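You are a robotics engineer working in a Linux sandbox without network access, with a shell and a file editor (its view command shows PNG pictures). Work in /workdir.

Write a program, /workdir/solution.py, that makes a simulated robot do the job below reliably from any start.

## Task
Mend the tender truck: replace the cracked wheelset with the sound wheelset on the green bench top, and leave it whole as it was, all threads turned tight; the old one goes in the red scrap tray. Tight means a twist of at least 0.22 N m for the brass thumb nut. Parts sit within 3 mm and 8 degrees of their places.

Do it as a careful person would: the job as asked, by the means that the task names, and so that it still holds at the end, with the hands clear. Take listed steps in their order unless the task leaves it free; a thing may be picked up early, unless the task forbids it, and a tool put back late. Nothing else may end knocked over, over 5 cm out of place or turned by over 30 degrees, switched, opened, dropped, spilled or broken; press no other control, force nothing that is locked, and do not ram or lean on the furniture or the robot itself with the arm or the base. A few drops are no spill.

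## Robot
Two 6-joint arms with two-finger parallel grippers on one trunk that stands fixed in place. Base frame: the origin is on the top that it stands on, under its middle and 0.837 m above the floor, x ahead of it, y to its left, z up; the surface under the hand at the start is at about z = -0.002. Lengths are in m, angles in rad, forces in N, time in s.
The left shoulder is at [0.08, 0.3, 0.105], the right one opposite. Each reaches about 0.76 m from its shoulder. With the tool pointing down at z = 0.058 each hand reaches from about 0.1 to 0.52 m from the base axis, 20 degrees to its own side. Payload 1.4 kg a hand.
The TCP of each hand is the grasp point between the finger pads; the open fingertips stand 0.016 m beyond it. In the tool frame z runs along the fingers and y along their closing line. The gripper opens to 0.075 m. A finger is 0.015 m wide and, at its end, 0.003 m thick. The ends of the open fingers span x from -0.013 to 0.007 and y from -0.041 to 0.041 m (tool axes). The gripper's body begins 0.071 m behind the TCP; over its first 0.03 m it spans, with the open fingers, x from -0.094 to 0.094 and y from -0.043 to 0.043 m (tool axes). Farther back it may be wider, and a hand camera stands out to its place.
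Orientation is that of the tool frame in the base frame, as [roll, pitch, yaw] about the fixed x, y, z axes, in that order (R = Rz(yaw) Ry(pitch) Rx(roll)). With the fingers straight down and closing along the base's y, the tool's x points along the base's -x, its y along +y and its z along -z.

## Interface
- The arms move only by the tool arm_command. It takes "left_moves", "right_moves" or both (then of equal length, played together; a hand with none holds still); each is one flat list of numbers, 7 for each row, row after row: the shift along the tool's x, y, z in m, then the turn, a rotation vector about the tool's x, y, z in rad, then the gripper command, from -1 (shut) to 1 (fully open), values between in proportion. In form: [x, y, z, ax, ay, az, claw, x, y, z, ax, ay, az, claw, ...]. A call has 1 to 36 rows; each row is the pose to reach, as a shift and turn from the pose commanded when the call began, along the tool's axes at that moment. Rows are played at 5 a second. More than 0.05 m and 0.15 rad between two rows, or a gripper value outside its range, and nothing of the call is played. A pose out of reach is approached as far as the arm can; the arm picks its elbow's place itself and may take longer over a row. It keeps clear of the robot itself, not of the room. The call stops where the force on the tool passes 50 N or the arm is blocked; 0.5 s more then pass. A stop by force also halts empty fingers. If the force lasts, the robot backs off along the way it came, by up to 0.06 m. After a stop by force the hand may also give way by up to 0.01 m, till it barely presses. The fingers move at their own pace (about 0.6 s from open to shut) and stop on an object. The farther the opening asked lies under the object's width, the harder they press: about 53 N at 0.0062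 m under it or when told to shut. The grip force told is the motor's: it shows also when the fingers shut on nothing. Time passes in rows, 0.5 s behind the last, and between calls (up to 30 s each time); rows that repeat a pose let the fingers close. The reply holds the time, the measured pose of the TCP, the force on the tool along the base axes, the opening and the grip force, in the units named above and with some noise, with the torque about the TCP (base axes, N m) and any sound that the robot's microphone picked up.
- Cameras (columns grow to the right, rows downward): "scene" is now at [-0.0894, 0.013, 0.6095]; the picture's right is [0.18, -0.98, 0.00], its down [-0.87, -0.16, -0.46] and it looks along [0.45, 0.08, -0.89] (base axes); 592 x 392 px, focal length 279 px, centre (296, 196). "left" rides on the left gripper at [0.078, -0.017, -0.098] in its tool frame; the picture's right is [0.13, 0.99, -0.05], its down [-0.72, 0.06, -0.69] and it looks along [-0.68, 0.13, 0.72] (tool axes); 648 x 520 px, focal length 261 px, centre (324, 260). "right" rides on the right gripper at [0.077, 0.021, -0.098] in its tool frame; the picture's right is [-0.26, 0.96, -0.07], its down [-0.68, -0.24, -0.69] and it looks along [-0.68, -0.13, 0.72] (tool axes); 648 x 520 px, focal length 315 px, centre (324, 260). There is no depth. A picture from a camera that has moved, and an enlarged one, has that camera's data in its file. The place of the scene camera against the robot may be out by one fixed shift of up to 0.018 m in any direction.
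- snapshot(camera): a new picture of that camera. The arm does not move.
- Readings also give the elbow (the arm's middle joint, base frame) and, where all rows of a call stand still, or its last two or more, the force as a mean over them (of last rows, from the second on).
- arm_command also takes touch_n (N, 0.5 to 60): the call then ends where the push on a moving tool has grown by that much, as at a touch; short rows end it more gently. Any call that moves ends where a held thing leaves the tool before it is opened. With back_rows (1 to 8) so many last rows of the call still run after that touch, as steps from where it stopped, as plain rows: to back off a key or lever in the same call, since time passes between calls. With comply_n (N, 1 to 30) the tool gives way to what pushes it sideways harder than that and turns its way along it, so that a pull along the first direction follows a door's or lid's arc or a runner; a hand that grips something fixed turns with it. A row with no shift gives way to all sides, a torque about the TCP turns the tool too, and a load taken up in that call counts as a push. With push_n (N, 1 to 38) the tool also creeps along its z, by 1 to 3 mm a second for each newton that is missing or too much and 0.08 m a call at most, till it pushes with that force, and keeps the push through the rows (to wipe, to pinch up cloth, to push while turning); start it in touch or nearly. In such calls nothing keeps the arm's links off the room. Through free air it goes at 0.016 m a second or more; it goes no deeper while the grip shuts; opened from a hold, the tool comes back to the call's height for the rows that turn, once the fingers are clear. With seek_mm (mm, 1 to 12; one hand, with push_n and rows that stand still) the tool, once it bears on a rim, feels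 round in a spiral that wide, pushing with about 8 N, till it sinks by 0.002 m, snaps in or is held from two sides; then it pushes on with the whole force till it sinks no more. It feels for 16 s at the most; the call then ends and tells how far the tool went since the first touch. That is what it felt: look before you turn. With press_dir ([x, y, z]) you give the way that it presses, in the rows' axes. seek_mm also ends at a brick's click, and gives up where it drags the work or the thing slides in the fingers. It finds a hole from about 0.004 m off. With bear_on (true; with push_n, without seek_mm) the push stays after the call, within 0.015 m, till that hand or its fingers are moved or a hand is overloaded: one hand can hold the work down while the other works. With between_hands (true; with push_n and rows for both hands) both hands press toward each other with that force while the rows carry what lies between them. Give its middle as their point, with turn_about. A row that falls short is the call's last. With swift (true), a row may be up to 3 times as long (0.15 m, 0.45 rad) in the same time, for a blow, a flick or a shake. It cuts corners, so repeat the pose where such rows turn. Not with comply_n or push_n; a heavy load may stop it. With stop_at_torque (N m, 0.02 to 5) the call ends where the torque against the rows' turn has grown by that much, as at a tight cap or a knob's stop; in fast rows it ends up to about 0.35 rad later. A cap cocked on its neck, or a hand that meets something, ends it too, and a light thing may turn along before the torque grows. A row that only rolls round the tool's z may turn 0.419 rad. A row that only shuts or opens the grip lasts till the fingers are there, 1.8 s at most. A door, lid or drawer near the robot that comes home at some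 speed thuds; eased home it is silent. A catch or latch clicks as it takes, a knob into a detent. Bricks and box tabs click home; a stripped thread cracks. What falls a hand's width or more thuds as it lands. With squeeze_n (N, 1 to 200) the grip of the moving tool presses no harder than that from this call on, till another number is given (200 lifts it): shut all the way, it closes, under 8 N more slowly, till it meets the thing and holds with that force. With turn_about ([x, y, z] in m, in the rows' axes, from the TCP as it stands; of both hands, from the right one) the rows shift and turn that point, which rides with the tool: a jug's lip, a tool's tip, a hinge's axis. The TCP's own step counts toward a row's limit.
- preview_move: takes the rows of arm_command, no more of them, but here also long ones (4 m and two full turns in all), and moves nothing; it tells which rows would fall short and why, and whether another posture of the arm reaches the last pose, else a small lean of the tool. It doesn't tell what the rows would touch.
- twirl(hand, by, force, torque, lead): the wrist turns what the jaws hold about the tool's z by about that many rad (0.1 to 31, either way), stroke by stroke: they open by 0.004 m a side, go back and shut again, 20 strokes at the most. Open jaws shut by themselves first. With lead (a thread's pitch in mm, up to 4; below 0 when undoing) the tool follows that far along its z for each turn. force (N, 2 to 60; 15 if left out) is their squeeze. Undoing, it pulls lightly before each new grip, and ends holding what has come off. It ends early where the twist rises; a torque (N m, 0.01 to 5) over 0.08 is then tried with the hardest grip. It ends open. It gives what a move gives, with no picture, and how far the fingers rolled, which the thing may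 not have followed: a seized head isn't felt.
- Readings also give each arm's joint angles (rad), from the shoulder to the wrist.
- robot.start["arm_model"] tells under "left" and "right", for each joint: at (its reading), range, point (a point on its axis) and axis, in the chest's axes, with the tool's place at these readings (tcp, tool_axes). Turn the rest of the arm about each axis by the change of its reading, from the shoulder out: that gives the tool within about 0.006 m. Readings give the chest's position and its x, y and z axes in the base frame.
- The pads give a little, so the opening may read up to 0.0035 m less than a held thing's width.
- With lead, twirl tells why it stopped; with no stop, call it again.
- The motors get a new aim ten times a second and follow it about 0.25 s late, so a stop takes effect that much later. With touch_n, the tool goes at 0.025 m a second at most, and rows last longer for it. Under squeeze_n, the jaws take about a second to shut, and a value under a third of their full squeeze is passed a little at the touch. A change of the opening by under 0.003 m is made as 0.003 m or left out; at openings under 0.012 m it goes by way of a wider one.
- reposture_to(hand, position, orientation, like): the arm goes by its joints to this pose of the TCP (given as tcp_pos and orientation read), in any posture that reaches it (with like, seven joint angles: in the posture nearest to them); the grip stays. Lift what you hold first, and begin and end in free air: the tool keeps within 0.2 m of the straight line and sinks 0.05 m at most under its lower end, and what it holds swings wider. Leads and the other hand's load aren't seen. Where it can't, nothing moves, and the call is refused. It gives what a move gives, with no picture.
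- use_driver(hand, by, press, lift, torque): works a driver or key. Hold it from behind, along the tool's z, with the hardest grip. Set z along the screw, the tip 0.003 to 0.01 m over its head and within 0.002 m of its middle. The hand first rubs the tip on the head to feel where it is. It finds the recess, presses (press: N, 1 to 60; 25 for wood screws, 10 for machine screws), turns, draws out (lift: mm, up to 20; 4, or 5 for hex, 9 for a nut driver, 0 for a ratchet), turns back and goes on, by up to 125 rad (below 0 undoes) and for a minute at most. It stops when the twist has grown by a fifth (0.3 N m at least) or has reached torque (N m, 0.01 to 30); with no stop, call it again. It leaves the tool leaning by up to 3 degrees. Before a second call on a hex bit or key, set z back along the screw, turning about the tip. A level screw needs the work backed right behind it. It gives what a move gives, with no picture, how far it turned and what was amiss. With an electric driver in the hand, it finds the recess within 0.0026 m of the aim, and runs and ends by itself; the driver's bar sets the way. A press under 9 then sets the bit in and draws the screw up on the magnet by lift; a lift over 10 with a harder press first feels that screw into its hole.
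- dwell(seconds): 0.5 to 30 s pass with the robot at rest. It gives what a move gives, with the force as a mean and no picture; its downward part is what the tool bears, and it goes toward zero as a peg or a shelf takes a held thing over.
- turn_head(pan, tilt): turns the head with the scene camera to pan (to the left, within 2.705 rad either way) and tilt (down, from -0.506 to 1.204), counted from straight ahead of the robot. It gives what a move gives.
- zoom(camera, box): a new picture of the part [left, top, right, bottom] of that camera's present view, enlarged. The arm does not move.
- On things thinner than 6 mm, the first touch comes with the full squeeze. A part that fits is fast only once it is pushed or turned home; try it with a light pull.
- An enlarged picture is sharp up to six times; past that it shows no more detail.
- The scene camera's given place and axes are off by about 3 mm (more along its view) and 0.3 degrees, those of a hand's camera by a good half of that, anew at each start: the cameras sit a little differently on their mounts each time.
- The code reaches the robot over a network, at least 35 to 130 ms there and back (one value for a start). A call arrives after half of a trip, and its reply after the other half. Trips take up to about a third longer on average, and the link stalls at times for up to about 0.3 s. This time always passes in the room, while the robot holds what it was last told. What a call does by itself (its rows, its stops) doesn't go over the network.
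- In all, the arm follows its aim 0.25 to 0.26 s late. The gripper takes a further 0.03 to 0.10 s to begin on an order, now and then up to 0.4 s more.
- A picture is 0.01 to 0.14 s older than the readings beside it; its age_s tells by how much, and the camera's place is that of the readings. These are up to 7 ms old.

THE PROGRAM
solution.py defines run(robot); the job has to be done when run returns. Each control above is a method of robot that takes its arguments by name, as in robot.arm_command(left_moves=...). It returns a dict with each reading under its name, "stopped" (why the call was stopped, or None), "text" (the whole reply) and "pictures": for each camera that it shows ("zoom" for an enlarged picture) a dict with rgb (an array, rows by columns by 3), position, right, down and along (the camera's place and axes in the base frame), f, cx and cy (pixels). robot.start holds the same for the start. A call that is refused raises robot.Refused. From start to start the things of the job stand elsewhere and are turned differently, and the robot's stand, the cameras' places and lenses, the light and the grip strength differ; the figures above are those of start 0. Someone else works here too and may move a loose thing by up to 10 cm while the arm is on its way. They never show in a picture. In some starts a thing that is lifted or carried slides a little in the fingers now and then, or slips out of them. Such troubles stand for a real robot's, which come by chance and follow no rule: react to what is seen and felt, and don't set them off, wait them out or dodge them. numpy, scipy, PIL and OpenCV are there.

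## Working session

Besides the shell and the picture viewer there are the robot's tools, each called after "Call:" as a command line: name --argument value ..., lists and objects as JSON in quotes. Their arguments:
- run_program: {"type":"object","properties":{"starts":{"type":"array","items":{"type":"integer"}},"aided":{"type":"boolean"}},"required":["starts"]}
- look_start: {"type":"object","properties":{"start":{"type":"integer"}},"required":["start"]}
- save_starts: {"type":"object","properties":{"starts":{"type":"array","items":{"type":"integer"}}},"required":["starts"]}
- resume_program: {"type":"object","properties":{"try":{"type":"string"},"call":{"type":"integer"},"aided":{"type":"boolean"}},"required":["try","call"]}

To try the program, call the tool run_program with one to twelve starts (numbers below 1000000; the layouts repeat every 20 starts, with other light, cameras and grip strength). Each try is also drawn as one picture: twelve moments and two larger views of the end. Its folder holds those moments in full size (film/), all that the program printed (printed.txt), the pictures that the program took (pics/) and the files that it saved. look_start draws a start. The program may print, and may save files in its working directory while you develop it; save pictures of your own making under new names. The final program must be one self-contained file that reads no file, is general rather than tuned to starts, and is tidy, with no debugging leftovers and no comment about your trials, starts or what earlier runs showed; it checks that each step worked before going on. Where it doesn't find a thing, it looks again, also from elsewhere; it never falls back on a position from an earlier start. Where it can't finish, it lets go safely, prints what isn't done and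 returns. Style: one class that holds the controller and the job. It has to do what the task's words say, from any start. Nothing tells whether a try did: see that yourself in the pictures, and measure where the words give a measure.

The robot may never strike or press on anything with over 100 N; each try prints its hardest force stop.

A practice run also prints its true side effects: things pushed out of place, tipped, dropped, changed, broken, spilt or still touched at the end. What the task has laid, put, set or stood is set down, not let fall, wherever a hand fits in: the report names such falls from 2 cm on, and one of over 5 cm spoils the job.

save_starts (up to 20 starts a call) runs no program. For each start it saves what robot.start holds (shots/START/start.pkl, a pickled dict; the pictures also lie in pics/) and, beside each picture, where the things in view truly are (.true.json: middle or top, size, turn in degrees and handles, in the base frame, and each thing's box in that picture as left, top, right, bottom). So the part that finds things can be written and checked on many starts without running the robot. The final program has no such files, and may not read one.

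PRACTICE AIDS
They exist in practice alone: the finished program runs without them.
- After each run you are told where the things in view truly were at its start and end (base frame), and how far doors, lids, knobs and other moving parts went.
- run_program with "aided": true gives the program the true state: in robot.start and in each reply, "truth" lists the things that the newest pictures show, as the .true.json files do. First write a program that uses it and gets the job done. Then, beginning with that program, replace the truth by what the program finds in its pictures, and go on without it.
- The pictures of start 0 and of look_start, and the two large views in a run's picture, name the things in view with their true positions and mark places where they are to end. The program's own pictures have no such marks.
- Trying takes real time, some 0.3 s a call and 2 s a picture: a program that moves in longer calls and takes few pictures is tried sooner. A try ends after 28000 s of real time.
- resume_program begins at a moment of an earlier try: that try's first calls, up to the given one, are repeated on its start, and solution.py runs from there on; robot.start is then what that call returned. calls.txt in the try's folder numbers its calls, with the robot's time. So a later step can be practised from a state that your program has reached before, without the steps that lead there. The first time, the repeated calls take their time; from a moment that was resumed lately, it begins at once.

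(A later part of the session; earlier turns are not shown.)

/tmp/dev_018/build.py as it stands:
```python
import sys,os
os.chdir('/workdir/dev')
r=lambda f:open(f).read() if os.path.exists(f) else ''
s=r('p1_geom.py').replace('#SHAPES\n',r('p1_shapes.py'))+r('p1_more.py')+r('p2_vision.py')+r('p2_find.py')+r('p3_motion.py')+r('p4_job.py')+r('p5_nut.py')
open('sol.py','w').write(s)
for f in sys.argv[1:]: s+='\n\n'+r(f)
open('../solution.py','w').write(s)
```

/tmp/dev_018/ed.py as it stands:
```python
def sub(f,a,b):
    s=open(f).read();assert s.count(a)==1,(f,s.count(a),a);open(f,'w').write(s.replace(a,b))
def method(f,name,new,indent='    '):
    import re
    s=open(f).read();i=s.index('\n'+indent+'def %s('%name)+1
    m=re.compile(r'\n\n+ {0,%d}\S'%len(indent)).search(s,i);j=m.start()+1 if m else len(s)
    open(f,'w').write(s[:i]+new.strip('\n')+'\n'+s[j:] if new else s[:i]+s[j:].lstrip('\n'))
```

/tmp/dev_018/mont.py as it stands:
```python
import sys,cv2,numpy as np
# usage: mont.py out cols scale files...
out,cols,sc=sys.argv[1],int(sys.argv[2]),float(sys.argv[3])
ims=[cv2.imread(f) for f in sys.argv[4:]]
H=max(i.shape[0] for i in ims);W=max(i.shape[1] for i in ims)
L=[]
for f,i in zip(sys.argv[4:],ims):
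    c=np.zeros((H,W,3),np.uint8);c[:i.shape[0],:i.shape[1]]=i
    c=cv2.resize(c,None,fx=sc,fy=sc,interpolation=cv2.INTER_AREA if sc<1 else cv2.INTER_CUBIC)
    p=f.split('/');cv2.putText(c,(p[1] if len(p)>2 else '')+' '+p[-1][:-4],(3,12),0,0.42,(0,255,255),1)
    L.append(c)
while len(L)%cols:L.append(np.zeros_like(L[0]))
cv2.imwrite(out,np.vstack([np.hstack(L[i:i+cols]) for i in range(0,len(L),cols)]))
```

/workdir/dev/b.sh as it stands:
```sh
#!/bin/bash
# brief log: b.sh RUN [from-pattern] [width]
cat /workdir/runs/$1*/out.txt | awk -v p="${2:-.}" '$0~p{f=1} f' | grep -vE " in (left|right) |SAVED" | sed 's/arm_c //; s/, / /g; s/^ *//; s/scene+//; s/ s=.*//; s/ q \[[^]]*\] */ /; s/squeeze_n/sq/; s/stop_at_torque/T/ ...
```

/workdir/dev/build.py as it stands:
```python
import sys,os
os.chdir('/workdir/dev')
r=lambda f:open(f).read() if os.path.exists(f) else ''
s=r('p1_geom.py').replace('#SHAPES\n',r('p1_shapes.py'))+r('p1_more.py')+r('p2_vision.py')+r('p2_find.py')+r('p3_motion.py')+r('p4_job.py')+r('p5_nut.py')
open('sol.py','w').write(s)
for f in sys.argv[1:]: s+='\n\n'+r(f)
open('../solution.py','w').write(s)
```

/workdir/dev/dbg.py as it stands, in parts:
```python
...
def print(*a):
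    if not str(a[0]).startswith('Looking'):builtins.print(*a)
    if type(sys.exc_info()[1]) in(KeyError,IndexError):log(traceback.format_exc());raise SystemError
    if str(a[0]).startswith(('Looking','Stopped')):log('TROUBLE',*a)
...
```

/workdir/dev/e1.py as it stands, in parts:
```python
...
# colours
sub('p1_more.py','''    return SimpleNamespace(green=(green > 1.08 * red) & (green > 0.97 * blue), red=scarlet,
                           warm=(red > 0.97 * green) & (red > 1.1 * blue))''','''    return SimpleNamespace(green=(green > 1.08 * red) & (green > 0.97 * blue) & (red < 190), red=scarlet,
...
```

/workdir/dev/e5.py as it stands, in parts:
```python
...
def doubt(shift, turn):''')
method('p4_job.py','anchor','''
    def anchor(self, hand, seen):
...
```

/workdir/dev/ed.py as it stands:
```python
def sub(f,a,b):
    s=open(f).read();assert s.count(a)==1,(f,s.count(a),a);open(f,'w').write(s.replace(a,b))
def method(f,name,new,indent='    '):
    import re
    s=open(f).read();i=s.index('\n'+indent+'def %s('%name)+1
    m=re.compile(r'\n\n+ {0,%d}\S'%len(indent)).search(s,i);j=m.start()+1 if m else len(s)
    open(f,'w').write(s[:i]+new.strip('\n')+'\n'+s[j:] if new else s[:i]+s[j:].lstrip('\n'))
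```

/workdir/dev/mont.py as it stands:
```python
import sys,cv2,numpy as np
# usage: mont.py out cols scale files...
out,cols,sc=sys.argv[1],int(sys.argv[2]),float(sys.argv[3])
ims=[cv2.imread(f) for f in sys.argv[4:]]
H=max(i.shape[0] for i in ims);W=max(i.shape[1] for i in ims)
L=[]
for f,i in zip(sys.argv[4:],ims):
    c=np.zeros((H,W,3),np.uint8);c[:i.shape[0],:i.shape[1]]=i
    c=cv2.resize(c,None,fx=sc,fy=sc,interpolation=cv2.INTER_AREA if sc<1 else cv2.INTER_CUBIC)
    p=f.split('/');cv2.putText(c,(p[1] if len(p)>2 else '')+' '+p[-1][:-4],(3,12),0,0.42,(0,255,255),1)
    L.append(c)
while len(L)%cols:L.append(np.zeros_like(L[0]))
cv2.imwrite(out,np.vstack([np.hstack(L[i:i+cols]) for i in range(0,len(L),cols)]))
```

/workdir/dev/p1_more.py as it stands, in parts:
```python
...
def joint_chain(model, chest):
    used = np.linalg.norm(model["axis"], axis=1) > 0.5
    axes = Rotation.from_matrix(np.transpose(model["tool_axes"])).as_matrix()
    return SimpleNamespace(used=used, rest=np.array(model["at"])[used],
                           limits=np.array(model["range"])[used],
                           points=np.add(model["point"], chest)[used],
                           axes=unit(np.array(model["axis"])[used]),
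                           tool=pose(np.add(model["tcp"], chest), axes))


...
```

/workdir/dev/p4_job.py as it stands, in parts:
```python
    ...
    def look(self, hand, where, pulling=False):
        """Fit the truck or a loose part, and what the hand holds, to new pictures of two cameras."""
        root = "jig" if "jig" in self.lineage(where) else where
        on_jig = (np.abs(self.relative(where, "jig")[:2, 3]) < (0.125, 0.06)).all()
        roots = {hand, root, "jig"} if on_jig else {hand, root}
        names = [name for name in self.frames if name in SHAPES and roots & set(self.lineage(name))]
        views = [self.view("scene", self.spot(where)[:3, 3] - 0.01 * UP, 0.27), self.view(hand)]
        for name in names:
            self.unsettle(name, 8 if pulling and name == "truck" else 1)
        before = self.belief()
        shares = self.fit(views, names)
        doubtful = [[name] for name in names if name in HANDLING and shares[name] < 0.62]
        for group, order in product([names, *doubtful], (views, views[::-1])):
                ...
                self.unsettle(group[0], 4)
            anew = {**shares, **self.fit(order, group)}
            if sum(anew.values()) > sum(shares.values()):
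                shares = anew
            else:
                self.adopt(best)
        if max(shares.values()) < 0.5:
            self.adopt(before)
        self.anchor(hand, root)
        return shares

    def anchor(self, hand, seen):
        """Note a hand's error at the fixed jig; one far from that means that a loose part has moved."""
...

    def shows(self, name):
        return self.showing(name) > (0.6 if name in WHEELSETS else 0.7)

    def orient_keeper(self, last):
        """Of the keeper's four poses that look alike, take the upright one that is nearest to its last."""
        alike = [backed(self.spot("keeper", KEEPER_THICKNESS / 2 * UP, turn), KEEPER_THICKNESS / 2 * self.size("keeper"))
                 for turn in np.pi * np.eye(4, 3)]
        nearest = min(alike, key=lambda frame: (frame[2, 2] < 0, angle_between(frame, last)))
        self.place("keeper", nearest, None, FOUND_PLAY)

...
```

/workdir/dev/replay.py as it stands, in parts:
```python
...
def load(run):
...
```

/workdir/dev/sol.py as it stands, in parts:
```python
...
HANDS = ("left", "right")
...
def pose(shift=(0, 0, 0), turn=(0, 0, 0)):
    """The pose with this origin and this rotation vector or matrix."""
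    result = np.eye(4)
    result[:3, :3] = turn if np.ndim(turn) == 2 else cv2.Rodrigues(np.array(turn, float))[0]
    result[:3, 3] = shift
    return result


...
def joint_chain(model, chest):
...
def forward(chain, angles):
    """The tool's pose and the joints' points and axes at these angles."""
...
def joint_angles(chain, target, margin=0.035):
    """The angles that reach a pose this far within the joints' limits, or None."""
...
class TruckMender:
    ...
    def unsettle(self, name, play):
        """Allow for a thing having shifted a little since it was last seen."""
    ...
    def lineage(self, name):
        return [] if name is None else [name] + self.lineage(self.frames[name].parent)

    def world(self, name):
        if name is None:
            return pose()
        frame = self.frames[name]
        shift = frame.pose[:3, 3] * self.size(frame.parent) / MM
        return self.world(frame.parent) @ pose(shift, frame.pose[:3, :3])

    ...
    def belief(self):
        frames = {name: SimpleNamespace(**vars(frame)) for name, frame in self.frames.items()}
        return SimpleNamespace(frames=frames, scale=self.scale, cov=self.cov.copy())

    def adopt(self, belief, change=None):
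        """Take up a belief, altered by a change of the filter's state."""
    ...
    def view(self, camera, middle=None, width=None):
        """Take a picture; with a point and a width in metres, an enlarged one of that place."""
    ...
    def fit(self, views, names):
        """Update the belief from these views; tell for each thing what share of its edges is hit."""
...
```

View /workdir/runs/030_start57/film.png

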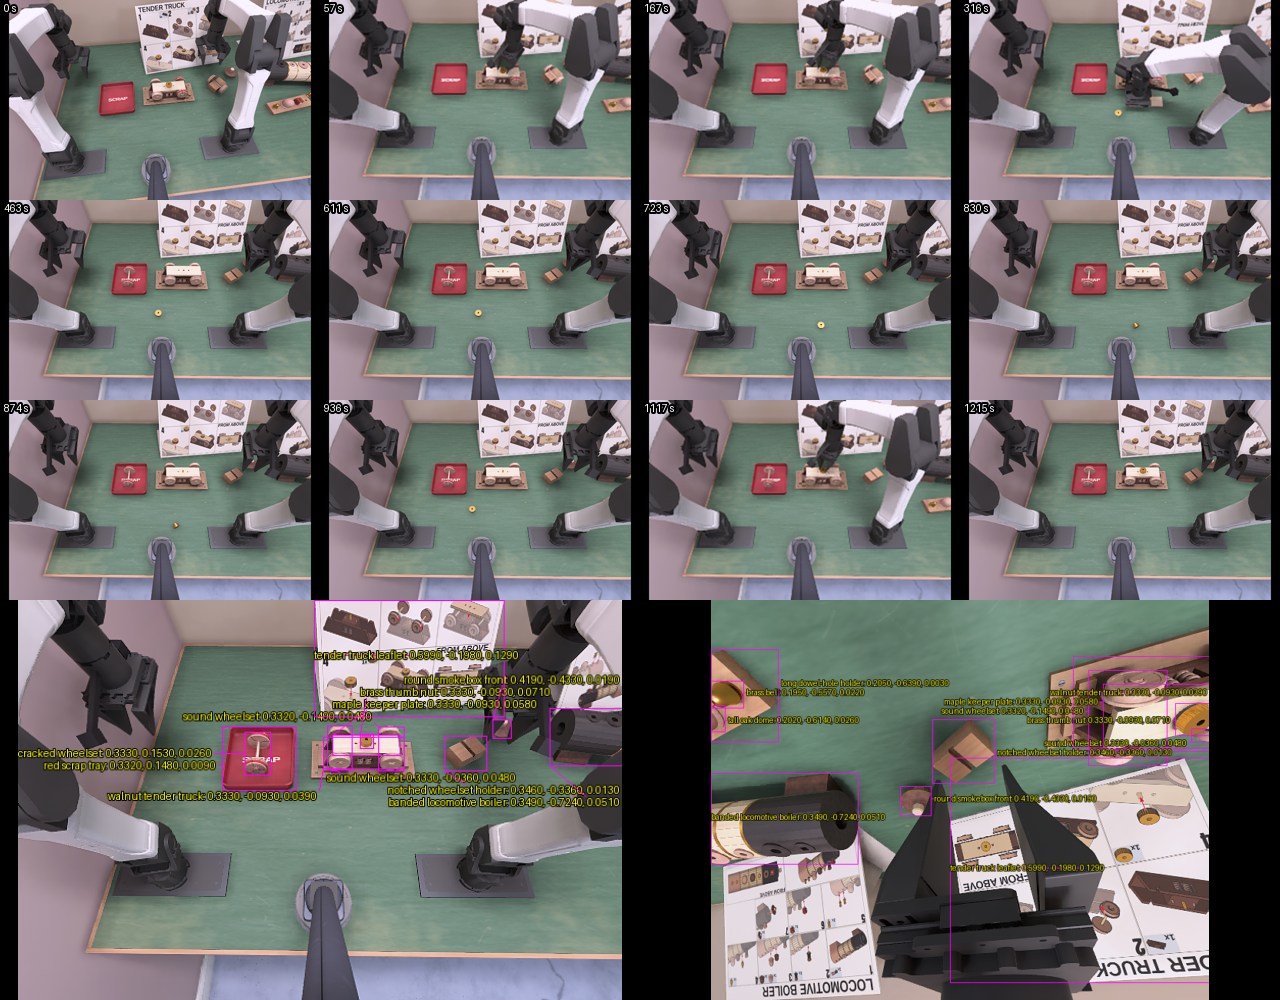

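```bash
cd /workdir/dev; python3 build.py; cat > t20.py <<'E'
exec(open('/workdir/dev/sol.py').read())
import pickle,sys,glob
for d in sorted(sum([glob.glob('/workdir/runs/%s*'%a) for a in sys.argv[1:]],[])):
    T=pickle.load(open(d+'/tape.pkl','rb'));S=T[0][2];row=[]
    for h in HANDS:
        ch=joint_chain(S['arm_model'][h],S['chest position']);last=S;Q=[]
        for n,(name,k,r) in enumerate(T):
            if name=='arm_command' and len(k.get(h+'_moves',[]))>77:
                P=pose(last[h+'_tcp_pos'],Rotation.from_euler('xyz',last[h+'_orientation']).as_matrix())
                for x in np.reshape(k[h+'_moves'],(-1,7))[::3]:
                    q=joint_angles(ch,P@pose(x[:3],x[3:6]),0)
                    if q is not None:Q.append([q[1],*forward(ch,q)[1][2],n])
            if h+'_tcp_pos' in r:last=r
        Q=np.array(Q);row+=[h,np.round(Q[Q[:,0].argmin()],2).tolist(),np.abs(Q[:,2]).max().round(2)]
    print(d[-11:],*row)
print(ch.limits,ch.points,ch.rest)
E
OMP_NUM_THREADS=1 python3 t20.py 027 030
```

```text
027_start40 left [-0.28, 0.01, 0.32, 0.36, 661.0] 0.33 right [-0.24, 0.02, -0.32, 0.36, 427.0] 0.33
027_start41 left [-0.23, 0.02, 0.31, 0.36, 409.0] 0.32 right [-0.36, 0.01, -0.35, 0.35, 428.0] 0.35
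027_start42 left [-0.17, 0.04, 0.3, 0.37, 15.0] 0.3 right [-0.21, 0.03, -0.31, 0.36, 810.0] 0.31
027_start44 left [-0.25, 0.02, 0.32, 0.36, 406.0] 0.33 right [-0.23, 0.02, -0.32, 0.36, 542.0] 0.32
027_start45 left [-0.25, 0.02, 0.32, 0.36, 355.0] 0.32 right [-0.28, 0.01, -0.32, 0.36, 448.0] 0.34
027_start46 left [-0.2, 0.03, 0.3, 0.36, 18.0] 0.31 right [-0.32, 0.0, -0.32, 0.36, 278.0] 0.33
027_start47 left [-0.25, 0.02, 0.32, 0.36, 372.0] 0.32 right [-0.27, 0.02, -0.33, 0.36, 466.0] 0.34
027_start48 left [-0.23, 0.02, 0.32, 0.36, 695.0] 0.32 right [-0.52, -0.01, -0.39, 0.33, 1268.0] 0.4
027_start49 left [-0.21, 0.03, 0.31, 0.36, 539.0] 0.31 right [-0.25, 0.02, -0.32, 0.36, 283.0] 0.32
027_start50 left [-0.2, 0.03, 0.31, 0.36, 267.0] 0.31 right [-0.2, 0.03, -0.3, 0.36, 23.0] 0.3
027_start51 left [-0.26, 0.02, 0.32, 0.36, 403.0] 0.33 right [-0.27, 0.02, -0.33, 0.36, 623.0] 0.33
027_start53 left [-0.46, -0.0, 0.37, 0.34, 1040.0] 0.38 right [-0.39, -0.01, -0.34, 0.35, 425.0] 0.36
030_start52 left [-0.35, -0.01, 0.32, 0.35, 589.0] 0.34 right [-0.2, 0.03, -0.3, 0.36, 471.0] 0.31
030_start54 left [-0.28, 0.01, 0.33, 0.36, 675.0] 0.33 right [-0.19, 0.03, -0.31, 0.36, 381.0] 0.31
030_start55 left [-0.3, 0.01, 0.32, 0.36, 349.0] 0.33 right [-0.24, 0.02, -0.31, 0.36, 1034.0] 0.31
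030_start56 left [-0.32, 0.01, 0.34, 0.36, 755.0] 0.34 right [-0.53, -0.01, -0.39, 0.33, 977.0] 0.4
030_start57 left [-0.56, -0.02, 0.39, 0.33, 870.0] 0.4 right [-0.51, -0.01, -0.38, 0.34, 1267.0] 0.39
030_start58 left [-0.2, 0.03, 0.31, 0.36, 242.0] 0.31 right [-0.17, 0.04, -0.3, 0.37, 23.0] 0.31
030_start59 left [-0.6, -0.02, 0.4, 0.32, 1254.0] 0.42 right [-0.3, 0.01, -0.33, 0.36, 733.0] 0.34
030_start60 left [-0.29, 0.01, 0.32, 0.36, 928.0] 0.33 right [-0.32, 0.0, -0.33, 0.36, 797.0] 0.34
030_start61 left [-0.23, 0.02, 0.3, 0.36, 21.0] 0.31 right [-0.37, 0.01, -0.35, 0.35, 437.0] 0.36
030_start62 left [-0.17, 0.04, 0.3, 0.37, 15.0] 0.3 right [-0.22, 0.02, -0.31, 0.36, 820.0] 0.32
030_start63 left [-0.2, 0.03, 0.31, 0.36, 846.0] 0.31 right [-0.28, 0.01, -0.32, 0.36, 276.0] 0.33
030_start64 left [-0.24, 0.02, 0.32, 0.36, 414.0] 0.32 right [-0.27, 0.02, -0.32, 0.36, 549.0] 0.33
[[-2.58309  3.01942]
 [-1.53589  2.05949]
 [ 0.03491  3.05433]
 [-1.53589  1.53589]
 [ 0.03491  3.10669]
 [-2.05949  2.05949]] [[ 0.0598 -0.3001  0.0641]
 [ 0.0798 -0.2999  0.105 ]
 [ 0.1008 -0.2997  0.3682]
 [ 0.353  -0.2975  0.3648]
 [ 0.3899 -0.2972  0.2895]
 [ 0.3492 -0.2974  0.2556]] [0.0089  0.07976 1.74463 1.35193 1.56591 0.00908]
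```

```bash
cd /workdir/dev && cat > e.py <<'E'
from ed import *
sub('p1_more.py','''    return SimpleNamespace(used=used, rest=np.array(model["at"])[used],
                           limits=np.array(model["range"])[used],
''','''    limits = np.array(model["range"])[used]
    limits[1, 0] = -0.4  # leaning farther back would swing the elbow out into the room behind
    return SimpleNamespace(used=used, rest=np.array(model["at"])[used], limits=limits,
''')
E
python3 e.py; ./b.sh 030_start56 . 140 | awk '/^340 /||/hunt@34[0-9]/{f=1} f' | head -42 | cut -c1-135; R=../runs/030_start56; S=../runs/030_start52; python3 mont.py /tmp/a.png 2 0.9 $R/f380_*.jpg $(ls $S/f72[89]_* $S/f73[0-4]_* | head -1) $(ls $R/f97[89]_* $R/f98[0-9]_* | head -1)
```

```text
340 332s r n28 aim[270.2 -321.0 179.4]  at [270.2 -320.6 178.2] F [-0.9 1.3 -1.3] gap 16.0 0.1 
fit@341 scene nut=0.21
hunt@344 scene nut 0.88 [246.6 -163.0 -3.1] 0.5
hunt@344 scene nut 0.49 [256.9 -166.8 9.1] 90.0
hunt@344 scene nut 0.48 [249.0 -164.2 12.3] 179.4
hunt@344 scene nut 0.93 [244.6 -162.0 0.7] 0.8
REGAINED None
nut [106.0 -45.3 -50.2] [-0.7 -0.7 109.1] | true [0.242 -0.161 0.012] 178.0 0 err [2.6 -0.9 -3.4]
STEP nut bench
PLAN nut bench right tips [0.0 -0.0 4.4] head 60.0 tilt 8.0 goal [320.0 -240.0 -4.3] -55.8 0.9s 17
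363 355s r n15 aim[243.1 -171.9 59.2]  at [243.3 -172.7 61.9] F [-0.3 -0.6 1.3] gap 41.0 0.1 
fit@365 right jig=0.80 truck=0.73 nut=0.90 keeper=0.93 cracked=0.71 sound=0.48
fit@365 right jig=0.80 truck=0.73 nut=0.90 keeper=0.93 cracked=0.71 sound=0.48
fit@365 right+scene jig=0.80 truck=0.70 nut=0.90 keeper=0.93 cracked=0.69 sound=0.50
fit@365 right sound=0.50
fit@365 right+scene sound=0.50
nut [104.9 -46.7 -47.5] [0.5 -0.1 109.1] | true [0.242 -0.161 0.012] 178.0 0 err [1.6 -0.1 -1.2]
366 359s r n2 aim[243.7 -168.1 42.6]  at [244.6 -169.0 45.0] F [0.5 0.2 1.2] gap 41.0 0.0 
fit@368 right jig=0.79 truck=0.71 nut=0.89 keeper=0.83 cracked=0.64 sound=0.00
fit@368 right jig=0.78 truck=0.69 nut=0.89 keeper=0.83 cracked=0.65 sound=0.00
fit@368 right+scene jig=0.78 truck=0.70 nut=0.89 keeper=0.83 cracked=0.65 sound=0.00
fit@368 right sound=0.00
fit@368 right+scene sound=0.00
nut [105.6 -47.1 -46.6] [0.1 0.1 109.2] | true [0.242 -0.161 0.012] 178.0 0 err [1.2 -0.8 -0.4]
369 364s r n10 aim[244.4 -165.8 24.5]  at [239.8 -166.9 28.9] F [-3.2 -1.2 2.9] gap 41.0 0.6 
fit@371 right jig=0.82 truck=0.68 nut=0.82 keeper=0.28 cracked=0.32 sound=0.00
fit@371 right jig=0.83 truck=0.68 nut=0.81 keeper=0.31 cracked=0.33 sound=0.00
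fit@371 right+scene jig=0.82 truck=0.73 nut=0.82 keeper=0.19 cracked=0.35 sound=0.00
fit@371 right keeper=0.46
fit@371 right+scene keeper=0.46
fit@371 right cracked=0.42
fit@371 right+scene cracked=0.45
fit@371 right sound=0.00
fit@371 right+scene sound=0.00
nut [106.1 -48.2 -47.2] [0.1 -0.7 109.2] | true [0.242 -0.161 0.012] 178.0 0 err [1.0 -0.5 -0.7]
372 370s r n9 aim[247.3 -165.8 21.4]  at [238.1 -168.7 27.2] F [-3.7 -1.9 6.3] gap 41.0 0.9 
fit@374 right jig=0.83 truck=0.72 nut=0.89 keeper=0.27 cracked=0.30 sound=0.00
fit@374 right jig=0.85 truck=0.72 nut=0.87 keeper=0.28 cracked=0.30 sound=0.00
fit@374 right+scene jig=0.83 truck=0.72 nut=0.87 keeper=0.28 cracked=0.30 sound=0.00
fit@374 right keeper=0.67
fit@374 right cracked=0.34
fit@374 right+scene cracked=0.42
```

View /tmp/a.png

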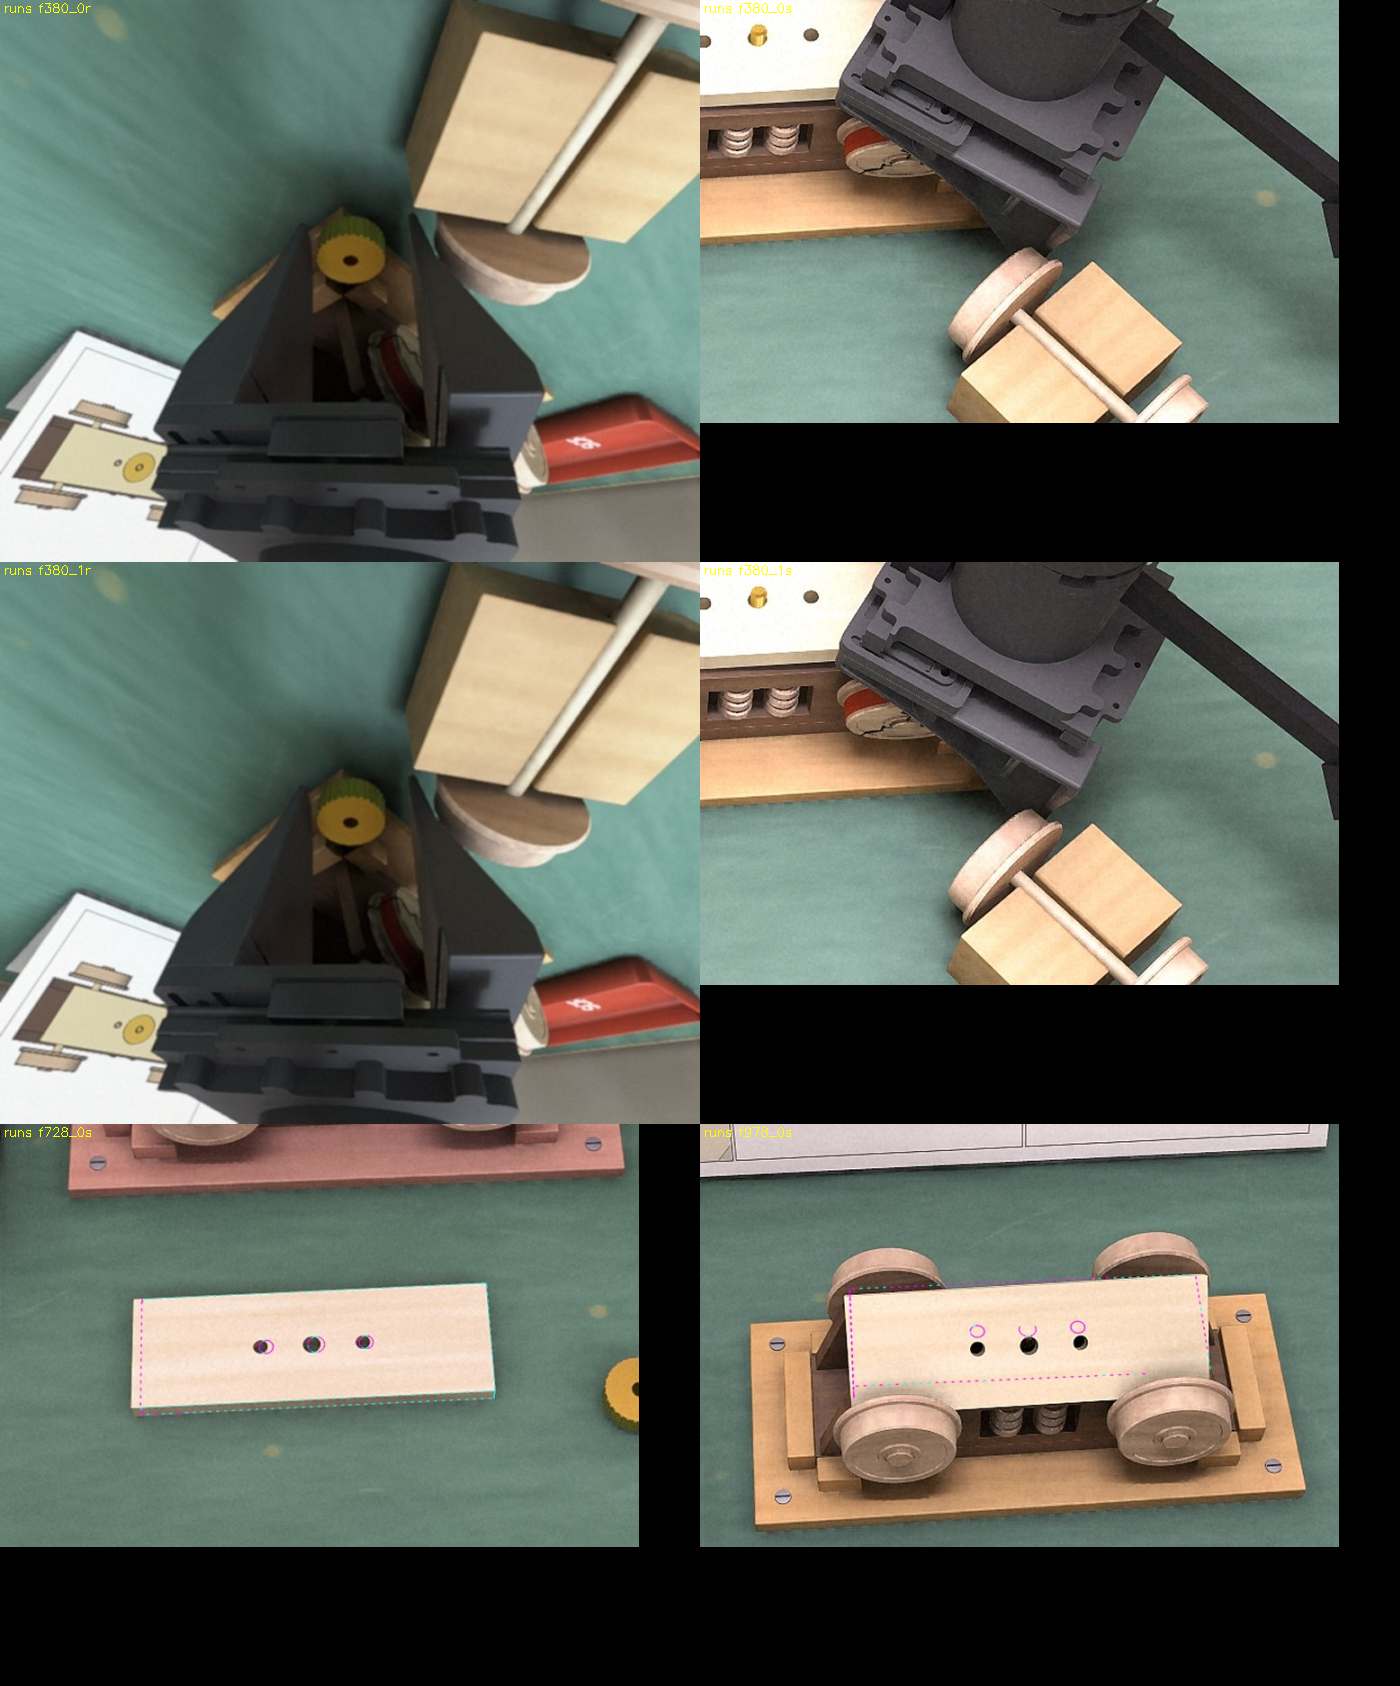

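```bash
cd /workdir/dev && ./b.sh 030_start52 . 150 | awk '/^52[0-9] /{f=1} f' | grep -E "^(keeper|PLAN|TROUB|STEP|truck|hunt|fit@(58[0-9]|72[0-9]))" | head -48; grep -m1 "truck in truck" ../runs/030_start52/out.txt
```

```text
keeper [1.3 -8.2 4.7] [0.6 -0.1 0.4] | true [0.293 0.019 0.078] -87.0 2 err [14.1 -2.9 -15.6]
TROUBLE Looking again: the keeper lies otherwise than it seemed.
keeper [1.3 -8.2 4.7] [0.6 -0.1 0.4] | true [0.293 0.019 0.078] -87.0 2 err [14.1 -2.9 -15.6]
STEP keeper bench
PLAN keeper bench left tips [0.0 0.0 3.5] head 0.0 tilt 16.0 goal [185.0 30.0 -6.9] -87.5 0.6s 31
keeper [0.2 -9.5 4.1] [1.1 -0.6 0.4] | true [0.293 0.019 0.078] -87.0 2 err [12.4 -1.8 -16.5]
keeper [0.1 -10.5 5.4] [1.0 -0.2 0.7] | true [0.293 0.019 0.078] -87.0 2 err [11.6 -1.8 -15.3]
keeper [0.2 -11.1 5.7] [0.6 -0.0 0.7] | true [0.293 0.019 0.078] -87.0 2 err [11.3 -1.9 -14.9]
keeper [-3.8 -11.4 6.4] [0.4 -0.3 0.6] | true [0.293 0.019 0.078] -87.0 2 err [10.8 2.4 -14.2]
keeper [-3.6 -14.2 33.6] [-1.3 0.2 0.8] | true [0.294 0.019 0.103] -87.0 2 err [6.6 2.0 -10.2]
fit@588 left keeper=0.96
keeper [-11.2 -115.0 -68.7] [0.2 -0.3 0.1] | true [0.182 0.029 -0.003] -87.0 0 err [11.4 -4.6 -14.7]
STEP cracked tray
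PLAN cracked tray left tips [0.0 -38.0 11.8] head 0.0 tilt 0.0 goal [306.2 247.1 23.0] -57.6 0.3s 22
STEP spare truck
PLAN spare truck right tips [0.0 38.0 11.8] head 0.0 tilt 0.0 goal [318.9 -39.8 45.7] 92.4 0.4s 38
fit@724 right jig=0.86 truck=0.58 sound=0.72 spare=0.71
STEP keeper truck
PLAN none keeper
TROUBLE Looking again: no hand could move the keeper from where it was.
fit@727 scene keeper=0.35
fit@728 scene keeper=0.71
keeper [-11.3 -114.6 -69.3] [0.5 -0.3 0.1] | true [0.182 0.029 -0.003] -87.0 0 err [11.4 -4.6 -14.7]
STEP keeper truck
PLAN none keeper
TROUBLE Looking again: no hand could move the keeper from where it was.
keeper [-11.3 -114.6 -69.3] [0.5 -0.3 0.1] | true [0.182 0.029 -0.003] -87.0 0 err [11.4 -4.6 -14.7]
STEP keeper truck
PLAN none keeper
TROUBLE Looking again: no hand could move the keeper from where it was.
hunt@736 scene keeper 0.98 [182.4 28.9 -7.7] 0.2
hunt@736 scene keeper 0.35 [158.2 28.0 16.4] 90.3
hunt@736 scene keeper 0.98 [182.3 28.9 1.9] 179.8
hunt@736 scene keeper 0.98 [182.4 28.9 -7.8] 0.2
keeper [-16.0 -124.9 -55.0] [0.0 0.2 0.4] | true [0.182 0.029 -0.003] -87.0 0 err [0.1 -0.1 0.6]
STEP keeper truck
PLAN keeper truck left tips [0.0 0.0 2.8] head 0.0 tilt 8.0 goal [316.2 17.8 51.9] -87.4 0.7s 67
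keeper [-78.6 -156.6 -55.9] [-0.8 0.1 0.7] | true [0.146 0.096 -0.003] -87.0 0 err [-0.7 -1.7 -0.4]
TROUBLE Looking again: the keeper lies otherwise than it seemed.
keeper [-78.6 -156.6 -55.9] [-0.8 0.1 0.7] | true [0.146 0.096 -0.003] -87.0 0 err [-0.7 -1.7 -0.4]
STEP keeper truck
PLAN keeper truck left tips [0.0 0.0 2.1] head 0.0 tilt 0.0 goal [316.2 17.8 51.9] -87.4 0.5s 57
keeper [-79.7 -155.0 -54.9] [-0.2 0.2 0.8] | true [0.146 0.096 -0.003] -87.0 0 err [0.9 -0.4 0.6]
keeper [-79.7 -154.9 -55.0] [-0.1 -0.0 0.9] | true [0.146 0.096 -0.003] -87.0 0 err [1.0 -0.4 0.6]
keeper [-79.8 -155.0 -55.0] [-0.1 -0.0 0.8] | true [0.146 0.096 -0.003] -87.0 0 err [1.0 -0.4 0.6]
keeper [-80.1 -155.2 -33.3] [-0.3 0.3 0.8] | true [0.146 0.096 0.02] -87.0 0 err [0.7 -0.0 0.8]
keeper [1.9 -3.7 31.5] [-0.4 -0.3 -0.1] | true [0.311 0.016 0.091] -87.0 0 err [1.2 -0.4 -0.4]
keeper [-0.6 0.5 19.8] [-0.3 0.2 0.1] | true [0.316 0.019 0.078] -87.0 0 err [0.7 -0.6 0.1]
    truck in truck [0.0, 0.0, 0.0] [0.0, 0.0, 0.0] | true [0.315, 0.018, 0.037] -88.0 0 err [-1.9, -0.6, 3.9] scale 1.0621 true 1.0682 bench -2.7 [-0.008]
```

```bash
cd /workdir/dev && ./b.sh 030_start52 . 150 | grep -E "^(hunt@47|fit@(33[3-9]|37[0-9]|51[0-9]|52[0-9]|55[0-9]|56[0-9]))|DROP" | head -36; grep -A1 REGAINED ../runs/030_start52/out.txt | grep keeper | head -3;  S=../runs/030_start52; ls $S | grep -E "^f(522|565|562)"; python3 mont.py /tmp/a.png 2 0.9 $S/f522_0*.jpg
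```

```text
DROP ['keeper'] [288.6 21.1 110.4]
fit@335 scene keeper=0.77
fit@370 left jig=0.84 truck=0.49 keeper=0.68 cracked=0.48 sound=0.45
fit@370 left jig=0.83 truck=0.47 keeper=0.80 cracked=0.49 sound=0.45
fit@370 left+scene jig=0.84 truck=0.49 keeper=0.63 cracked=0.49 sound=0.47
fit@370 left cracked=0.48
fit@370 left+scene cracked=0.26
fit@370 left sound=0.46
fit@370 left+scene sound=0.30
fit@373 left jig=0.81 truck=0.39 keeper=0.72 cracked=0.50 sound=0.46
fit@373 left jig=0.81 truck=0.52 keeper=0.61 cracked=0.50 sound=0.46
fit@373 left+scene jig=0.83 truck=0.42 keeper=0.77 cracked=0.38 sound=0.31
fit@373 left cracked=0.50
fit@373 left+scene cracked=0.37
fit@373 left sound=0.46
fit@373 left+scene sound=0.35
fit@376 left jig=0.81 truck=0.33 keeper=0.74 cracked=0.49 sound=0.42
fit@376 left jig=0.81 truck=0.33 keeper=0.78 cracked=0.49 sound=0.42
fit@376 left+scene jig=0.80 truck=0.35 keeper=0.78 cracked=0.37 sound=0.30
fit@376 left cracked=0.50
fit@376 left+scene cracked=0.34
fit@376 left sound=0.45
fit@376 left+scene sound=0.31
fit@378 scene keeper=0.69
fit@379 scene keeper=0.69
DROP ['keeper'] [284.9 20.9 126.5]
hunt@470 right keeper 0.05 [314.8 81.7 -6.1] 0.0
hunt@470 right keeper 0.16 [280.1 -53.7 18.2] 90.0
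hunt@470 right keeper 0.14 [320.5 88.5 2.8] 179.9
hunt@470 right keeper 0.92 [294.4 20.1 68.5] 1.4
fit@522 left jig=0.89 truck=0.54 keeper=0.92 cracked=0.64 sound=0.74
fit@524 scene keeper=0.23
fit@525 scene keeper=0.71
fit@560 left jig=0.81 truck=0.35 keeper=0.83 cracked=0.56 sound=0.40
fit@560 left jig=0.89 truck=0.56 keeper=0.41 cracked=0.49 sound=0.51
fit@560 left+scene jig=0.81 truck=0.44 keeper=0.64 cracked=0.50 sound=0.39
    keeper in truck [0.0, 0.0, 0.0] [0.0, 0.0, 0.0] | true [0.299, 0.02, 0.078] -87.0 2 err [12.6, -2.3, -14.6]
    keeper in truck [-0.8, -0.9, 1.9] [-0.2, 0.7, 0.3] | true [0.299, 0.02, 0.078] -87.0 2 err [10.7, -1.7, -13.8]
    keeper in truck [-3.0, -19.9, 14.8] [-1.8, -0.1, -0.4] | true [0.293, 0.019, 0.078] -87.0 2 err [1.5, 1.2, -4.7]
f522_0s.jpg
f522_1l.jpg
```

View /tmp/a.png

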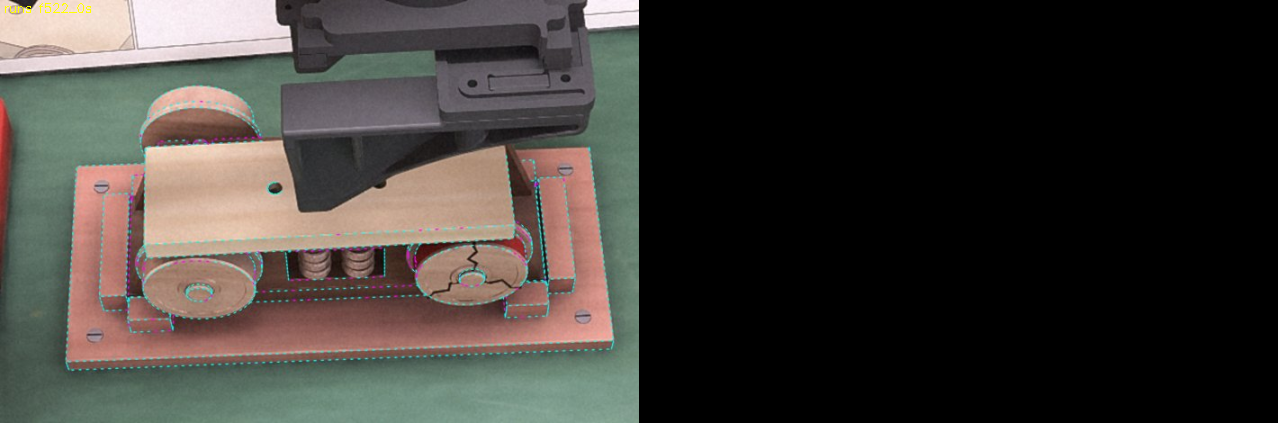

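```bash
cd /workdir/runs; for n in nut keeper spare sound cracked; do echo -n "$n: "; for d in 027* 030_start{52,54,57,60,61,63,64}; do grep -E "fit@[0-9]+ scene $n=" $d/out.txt | tail -1 | grep -oE "$n=[0-9.]+" | cut -d= -f2; done | tr '\n' ' '; echo; done; for d in 030_start{55,56,58,59,62}; do grep -E "^    (spare|sound) in truck" $d/out.txt | tail -8 | grep -m2 -B1 -E "^    sound" | head -2| cut -c1-130; done
```

```text
nut: 0.74 0.81 0.72 0.71 0.80 0.77 0.79 0.76 0.74 0.79 0.76 0.75 0.89 0.79 0.80 0.83 0.85 0.88 0.86 
keeper: 0.94 0.95 0.94 0.96 0.95 0.94 0.94 0.95 0.95 0.95 0.96 0.96 0.94 0.95 0.94 0.93 0.95 0.94 0.95 
spare: 0.77 0.81 0.74 0.79 0.80 0.76 0.80 0.77 0.76 0.75 0.78 0.78 0.76 0.74 0.75 0.74 0.77 0.75 0.82 
sound: 0.75 0.82 0.73 0.80 0.77 0.76 0.80 0.78 0.78 0.74 0.81 0.78 0.76 0.75 0.74 0.74 0.78 0.75 0.83 
cracked: 0.78 0.84 0.79 0.84 0.80 0.82 0.82 0.81 0.83 0.80 0.80 0.83 0.79 0.78 0.82 0.74 0.81 0.80 0.83 
    spare in truck [53.8, -3.6, -5.5] [-0.1, 0.0, -0.2] | true [0.242, -0.03, 0.043] 89.0 12 err [0.9, 0.2, -0.1]
    sound in truck [-54.0, -3.6, -5.3] [-0.1, 0.0, -0.1] | true [0.244, 0.075, 0.043] -91.0 12 err [0.2, 0.1, 0.1]
    spare in truck [54.0, -3.3, -5.6] [-0.1, -0.0, 0.2] | true [0.284, -0.103, 0.05] -86.0 11 err [1.5, -0.4, -2.5]
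    sound in truck [-54.1, -3.7, -5.3] [0.0, -0.0, -0.3] | true [0.276, 0.011, 0.05] -87.0 11 err [1.1, -0.5, -2.2]
    spare in truck [54.0, -1.1, -5.6] [-0.1, 0.0, -0.0] | true [0.346, -0.052, 0.052] 96.0 11 err [0.0, 0.2, 0.7]
    sound in truck [-54.0, -3.2, -5.3] [0.1, -0.0, -0.2] | true [0.331, 0.062, 0.052] -84.0 11 err [0.1, 0.4, 1.0]
    spare in truck [53.7, 2.0, -5.6] [-0.1, 0.0, -0.0] | true [0.322, -0.117, 0.044] -91.0 11 err [-6.2, 2.2, 8.3]
    sound in truck [-54.0, 0.2, -5.4] [0.1, -0.0, -0.2] | true [0.322, -0.005, 0.044] -91.0 11 err [-6.1, -0.5, 8.4]
    spare in truck [53.9, 1.4, -5.5] [-0.1, 0.0, -0.6] | true [0.337, -0.093, 0.051] 90.0 11 err [1.0, 0.1, -1.6]
    sound in truck [-54.0, -3.4, -5.4] [0.1, 0.0, 0.0] | true [0.329, 0.018, 0.051] -89.0 11 err [1.6, 0.6, -1.5]
```

```bash
cd /workdir/dev && cat > e.py <<'E'
from ed import *
f='p4_job.py'
sub(f,'''        root = "jig" if "jig" in self.lineage(where) else where
''','')
sub(f,'roots = {hand, root, "jig"} if on_jig else {hand, root}','roots = {hand, where, "jig"} if on_jig else {hand, where}')
sub(f,'self.anchor(hand, root)','self.anchor(hand, "jig" if on_jig else where)')
method(f,'showing','')
method(f,'shows','''
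    def shows(self, name):
        """Whether the head's camera sees a part where it is taken to be."""
        before = self.belief()
        self.unsettle(name, 2 if self.frames[name].parent == "truck" else 0.5)
        share = self.fit([self.view("scene", self.world(name)[:3, 3], 0.27)], [name])[name]
        self.adopt(before)
        return share > {"nut": 0.68, "keeper": 0.82}.get(name, 0.6)
''')
E
python3 e.py; grep -n "showing" p*.py; cd ../runs; for d in 027* 030*; do echo $d $(grep -m1 -oE "plates=[0-9.]+" $d/out.txt) $(grep -m1 "truck in truck" $d/out.txt | grep -oE "err.*" | tr -d ,); done
```

```text
027_start40 plates=0.98 err [1.6 0.1 -0.5] scale 1.0712 true 1.0682 bench -2.5 [-0.002]
027_start41 plates=0.97 err [0.4 0.1 1.7] scale 0.9872 true 0.9886 bench -2.8 [-0.005]
027_start42 plates=0.94 err [1.9 -0.3 -1.6] scale 1.0369 true 1.0341 bench -3.2 [-0.002]
027_start44 plates=0.96 err [1.6 0.3 -1.3] scale 0.9916 true 0.9886 bench -3.9 [-0.004]
027_start45 plates=0.85 err [1.8 0.8 -2.6] scale 1.0407 true 1.0341 bench -2.4 [0.0]
027_start46 plates=0.96 err [-0.1 -0.1 1.5] scale 0.9872 true 0.9886 bench -3.0 [-0.005]
027_start47 plates=0.99 err [-0.1 0.4 1.0] scale 0.9642 true 0.9659 bench -4.6 [-0.006]
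027_start48 plates=0.93 err [2.4 0.1 -2.3] scale 0.9889 true 0.9886 bench -3.0 [-0.001]
027_start49 plates=0.96 err [1.1 0.2 0.1] scale 1.0305 true 1.0284 bench -2.1 [-0.002]
027_start50 plates=0.87 err [2.4 -0.1 -2.6] scale 1.0820 true 1.0795 bench -2.0 [0.0]
027_start51 plates=0.97 err [-0.2 -0.0 1.6] scale 0.9879 true 0.9886 bench -3.9 [-0.006]
027_start53 plates=0.95 err [0.4 -0.1 0.5] scale 1.0749 true 1.0739 bench -2.5 [-0.003]
030_start52 plates=0.97 err [-1.9 -0.6 3.9] scale 1.0621 true 1.0682 bench -2.7 [-0.008]
030_start54 plates=0.92 err [0.7 -0.1 -0.4] scale 1.0550 true 1.0568 bench -2.6 [-0.003]
030_start55 plates=0.99 err [-0.8 0.4 2.0] scale 0.9697 true 0.9716 bench -3.8 [-0.006]
030_start56 plates=0.95 err [0.3 -0.5 -0.4] scale 1.0550 true 1.0568 bench -3.6 [-0.004]
030_start57 plates=0.99 err [-0.9 0.1 1.5] scale 1.0463 true 1.0511 bench -2.4 [-0.005]
030_start58 plates=0.88 err [1.3 -0.3 -1.6] scale 1.0710 true 1.0682 bench -2.5 [-0.002]
030_start59 plates=0.99 err [-2.3 -0.0 4.9] scale 1.0222 true 1.0284 bench -3.1 [-0.009]
030_start60 plates=0.97 err [1.2 0.1 -0.2] scale 1.0707 true 1.0682 bench -2.2 [-0.002]
030_start61 plates=0.99 err [0.4 0.2 1.6] scale 0.9868 true 0.9886 bench -2.9 [-0.005]
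030_start62 plates=0.93 err [1.7 -0.2 -1.5] scale 1.0358 true 1.0341 bench -3.0 [-0.002]
030_start63 plates=0.96 err [-1.2 -0.3 4.0] scale 1.0216 true 1.0284 bench -3.9 [-0.008]
030_start64 plates=0.90 err [1.5 0.4 -1.2] scale 0.9918 true 0.9886 bench -3.8 [-0.004]
```

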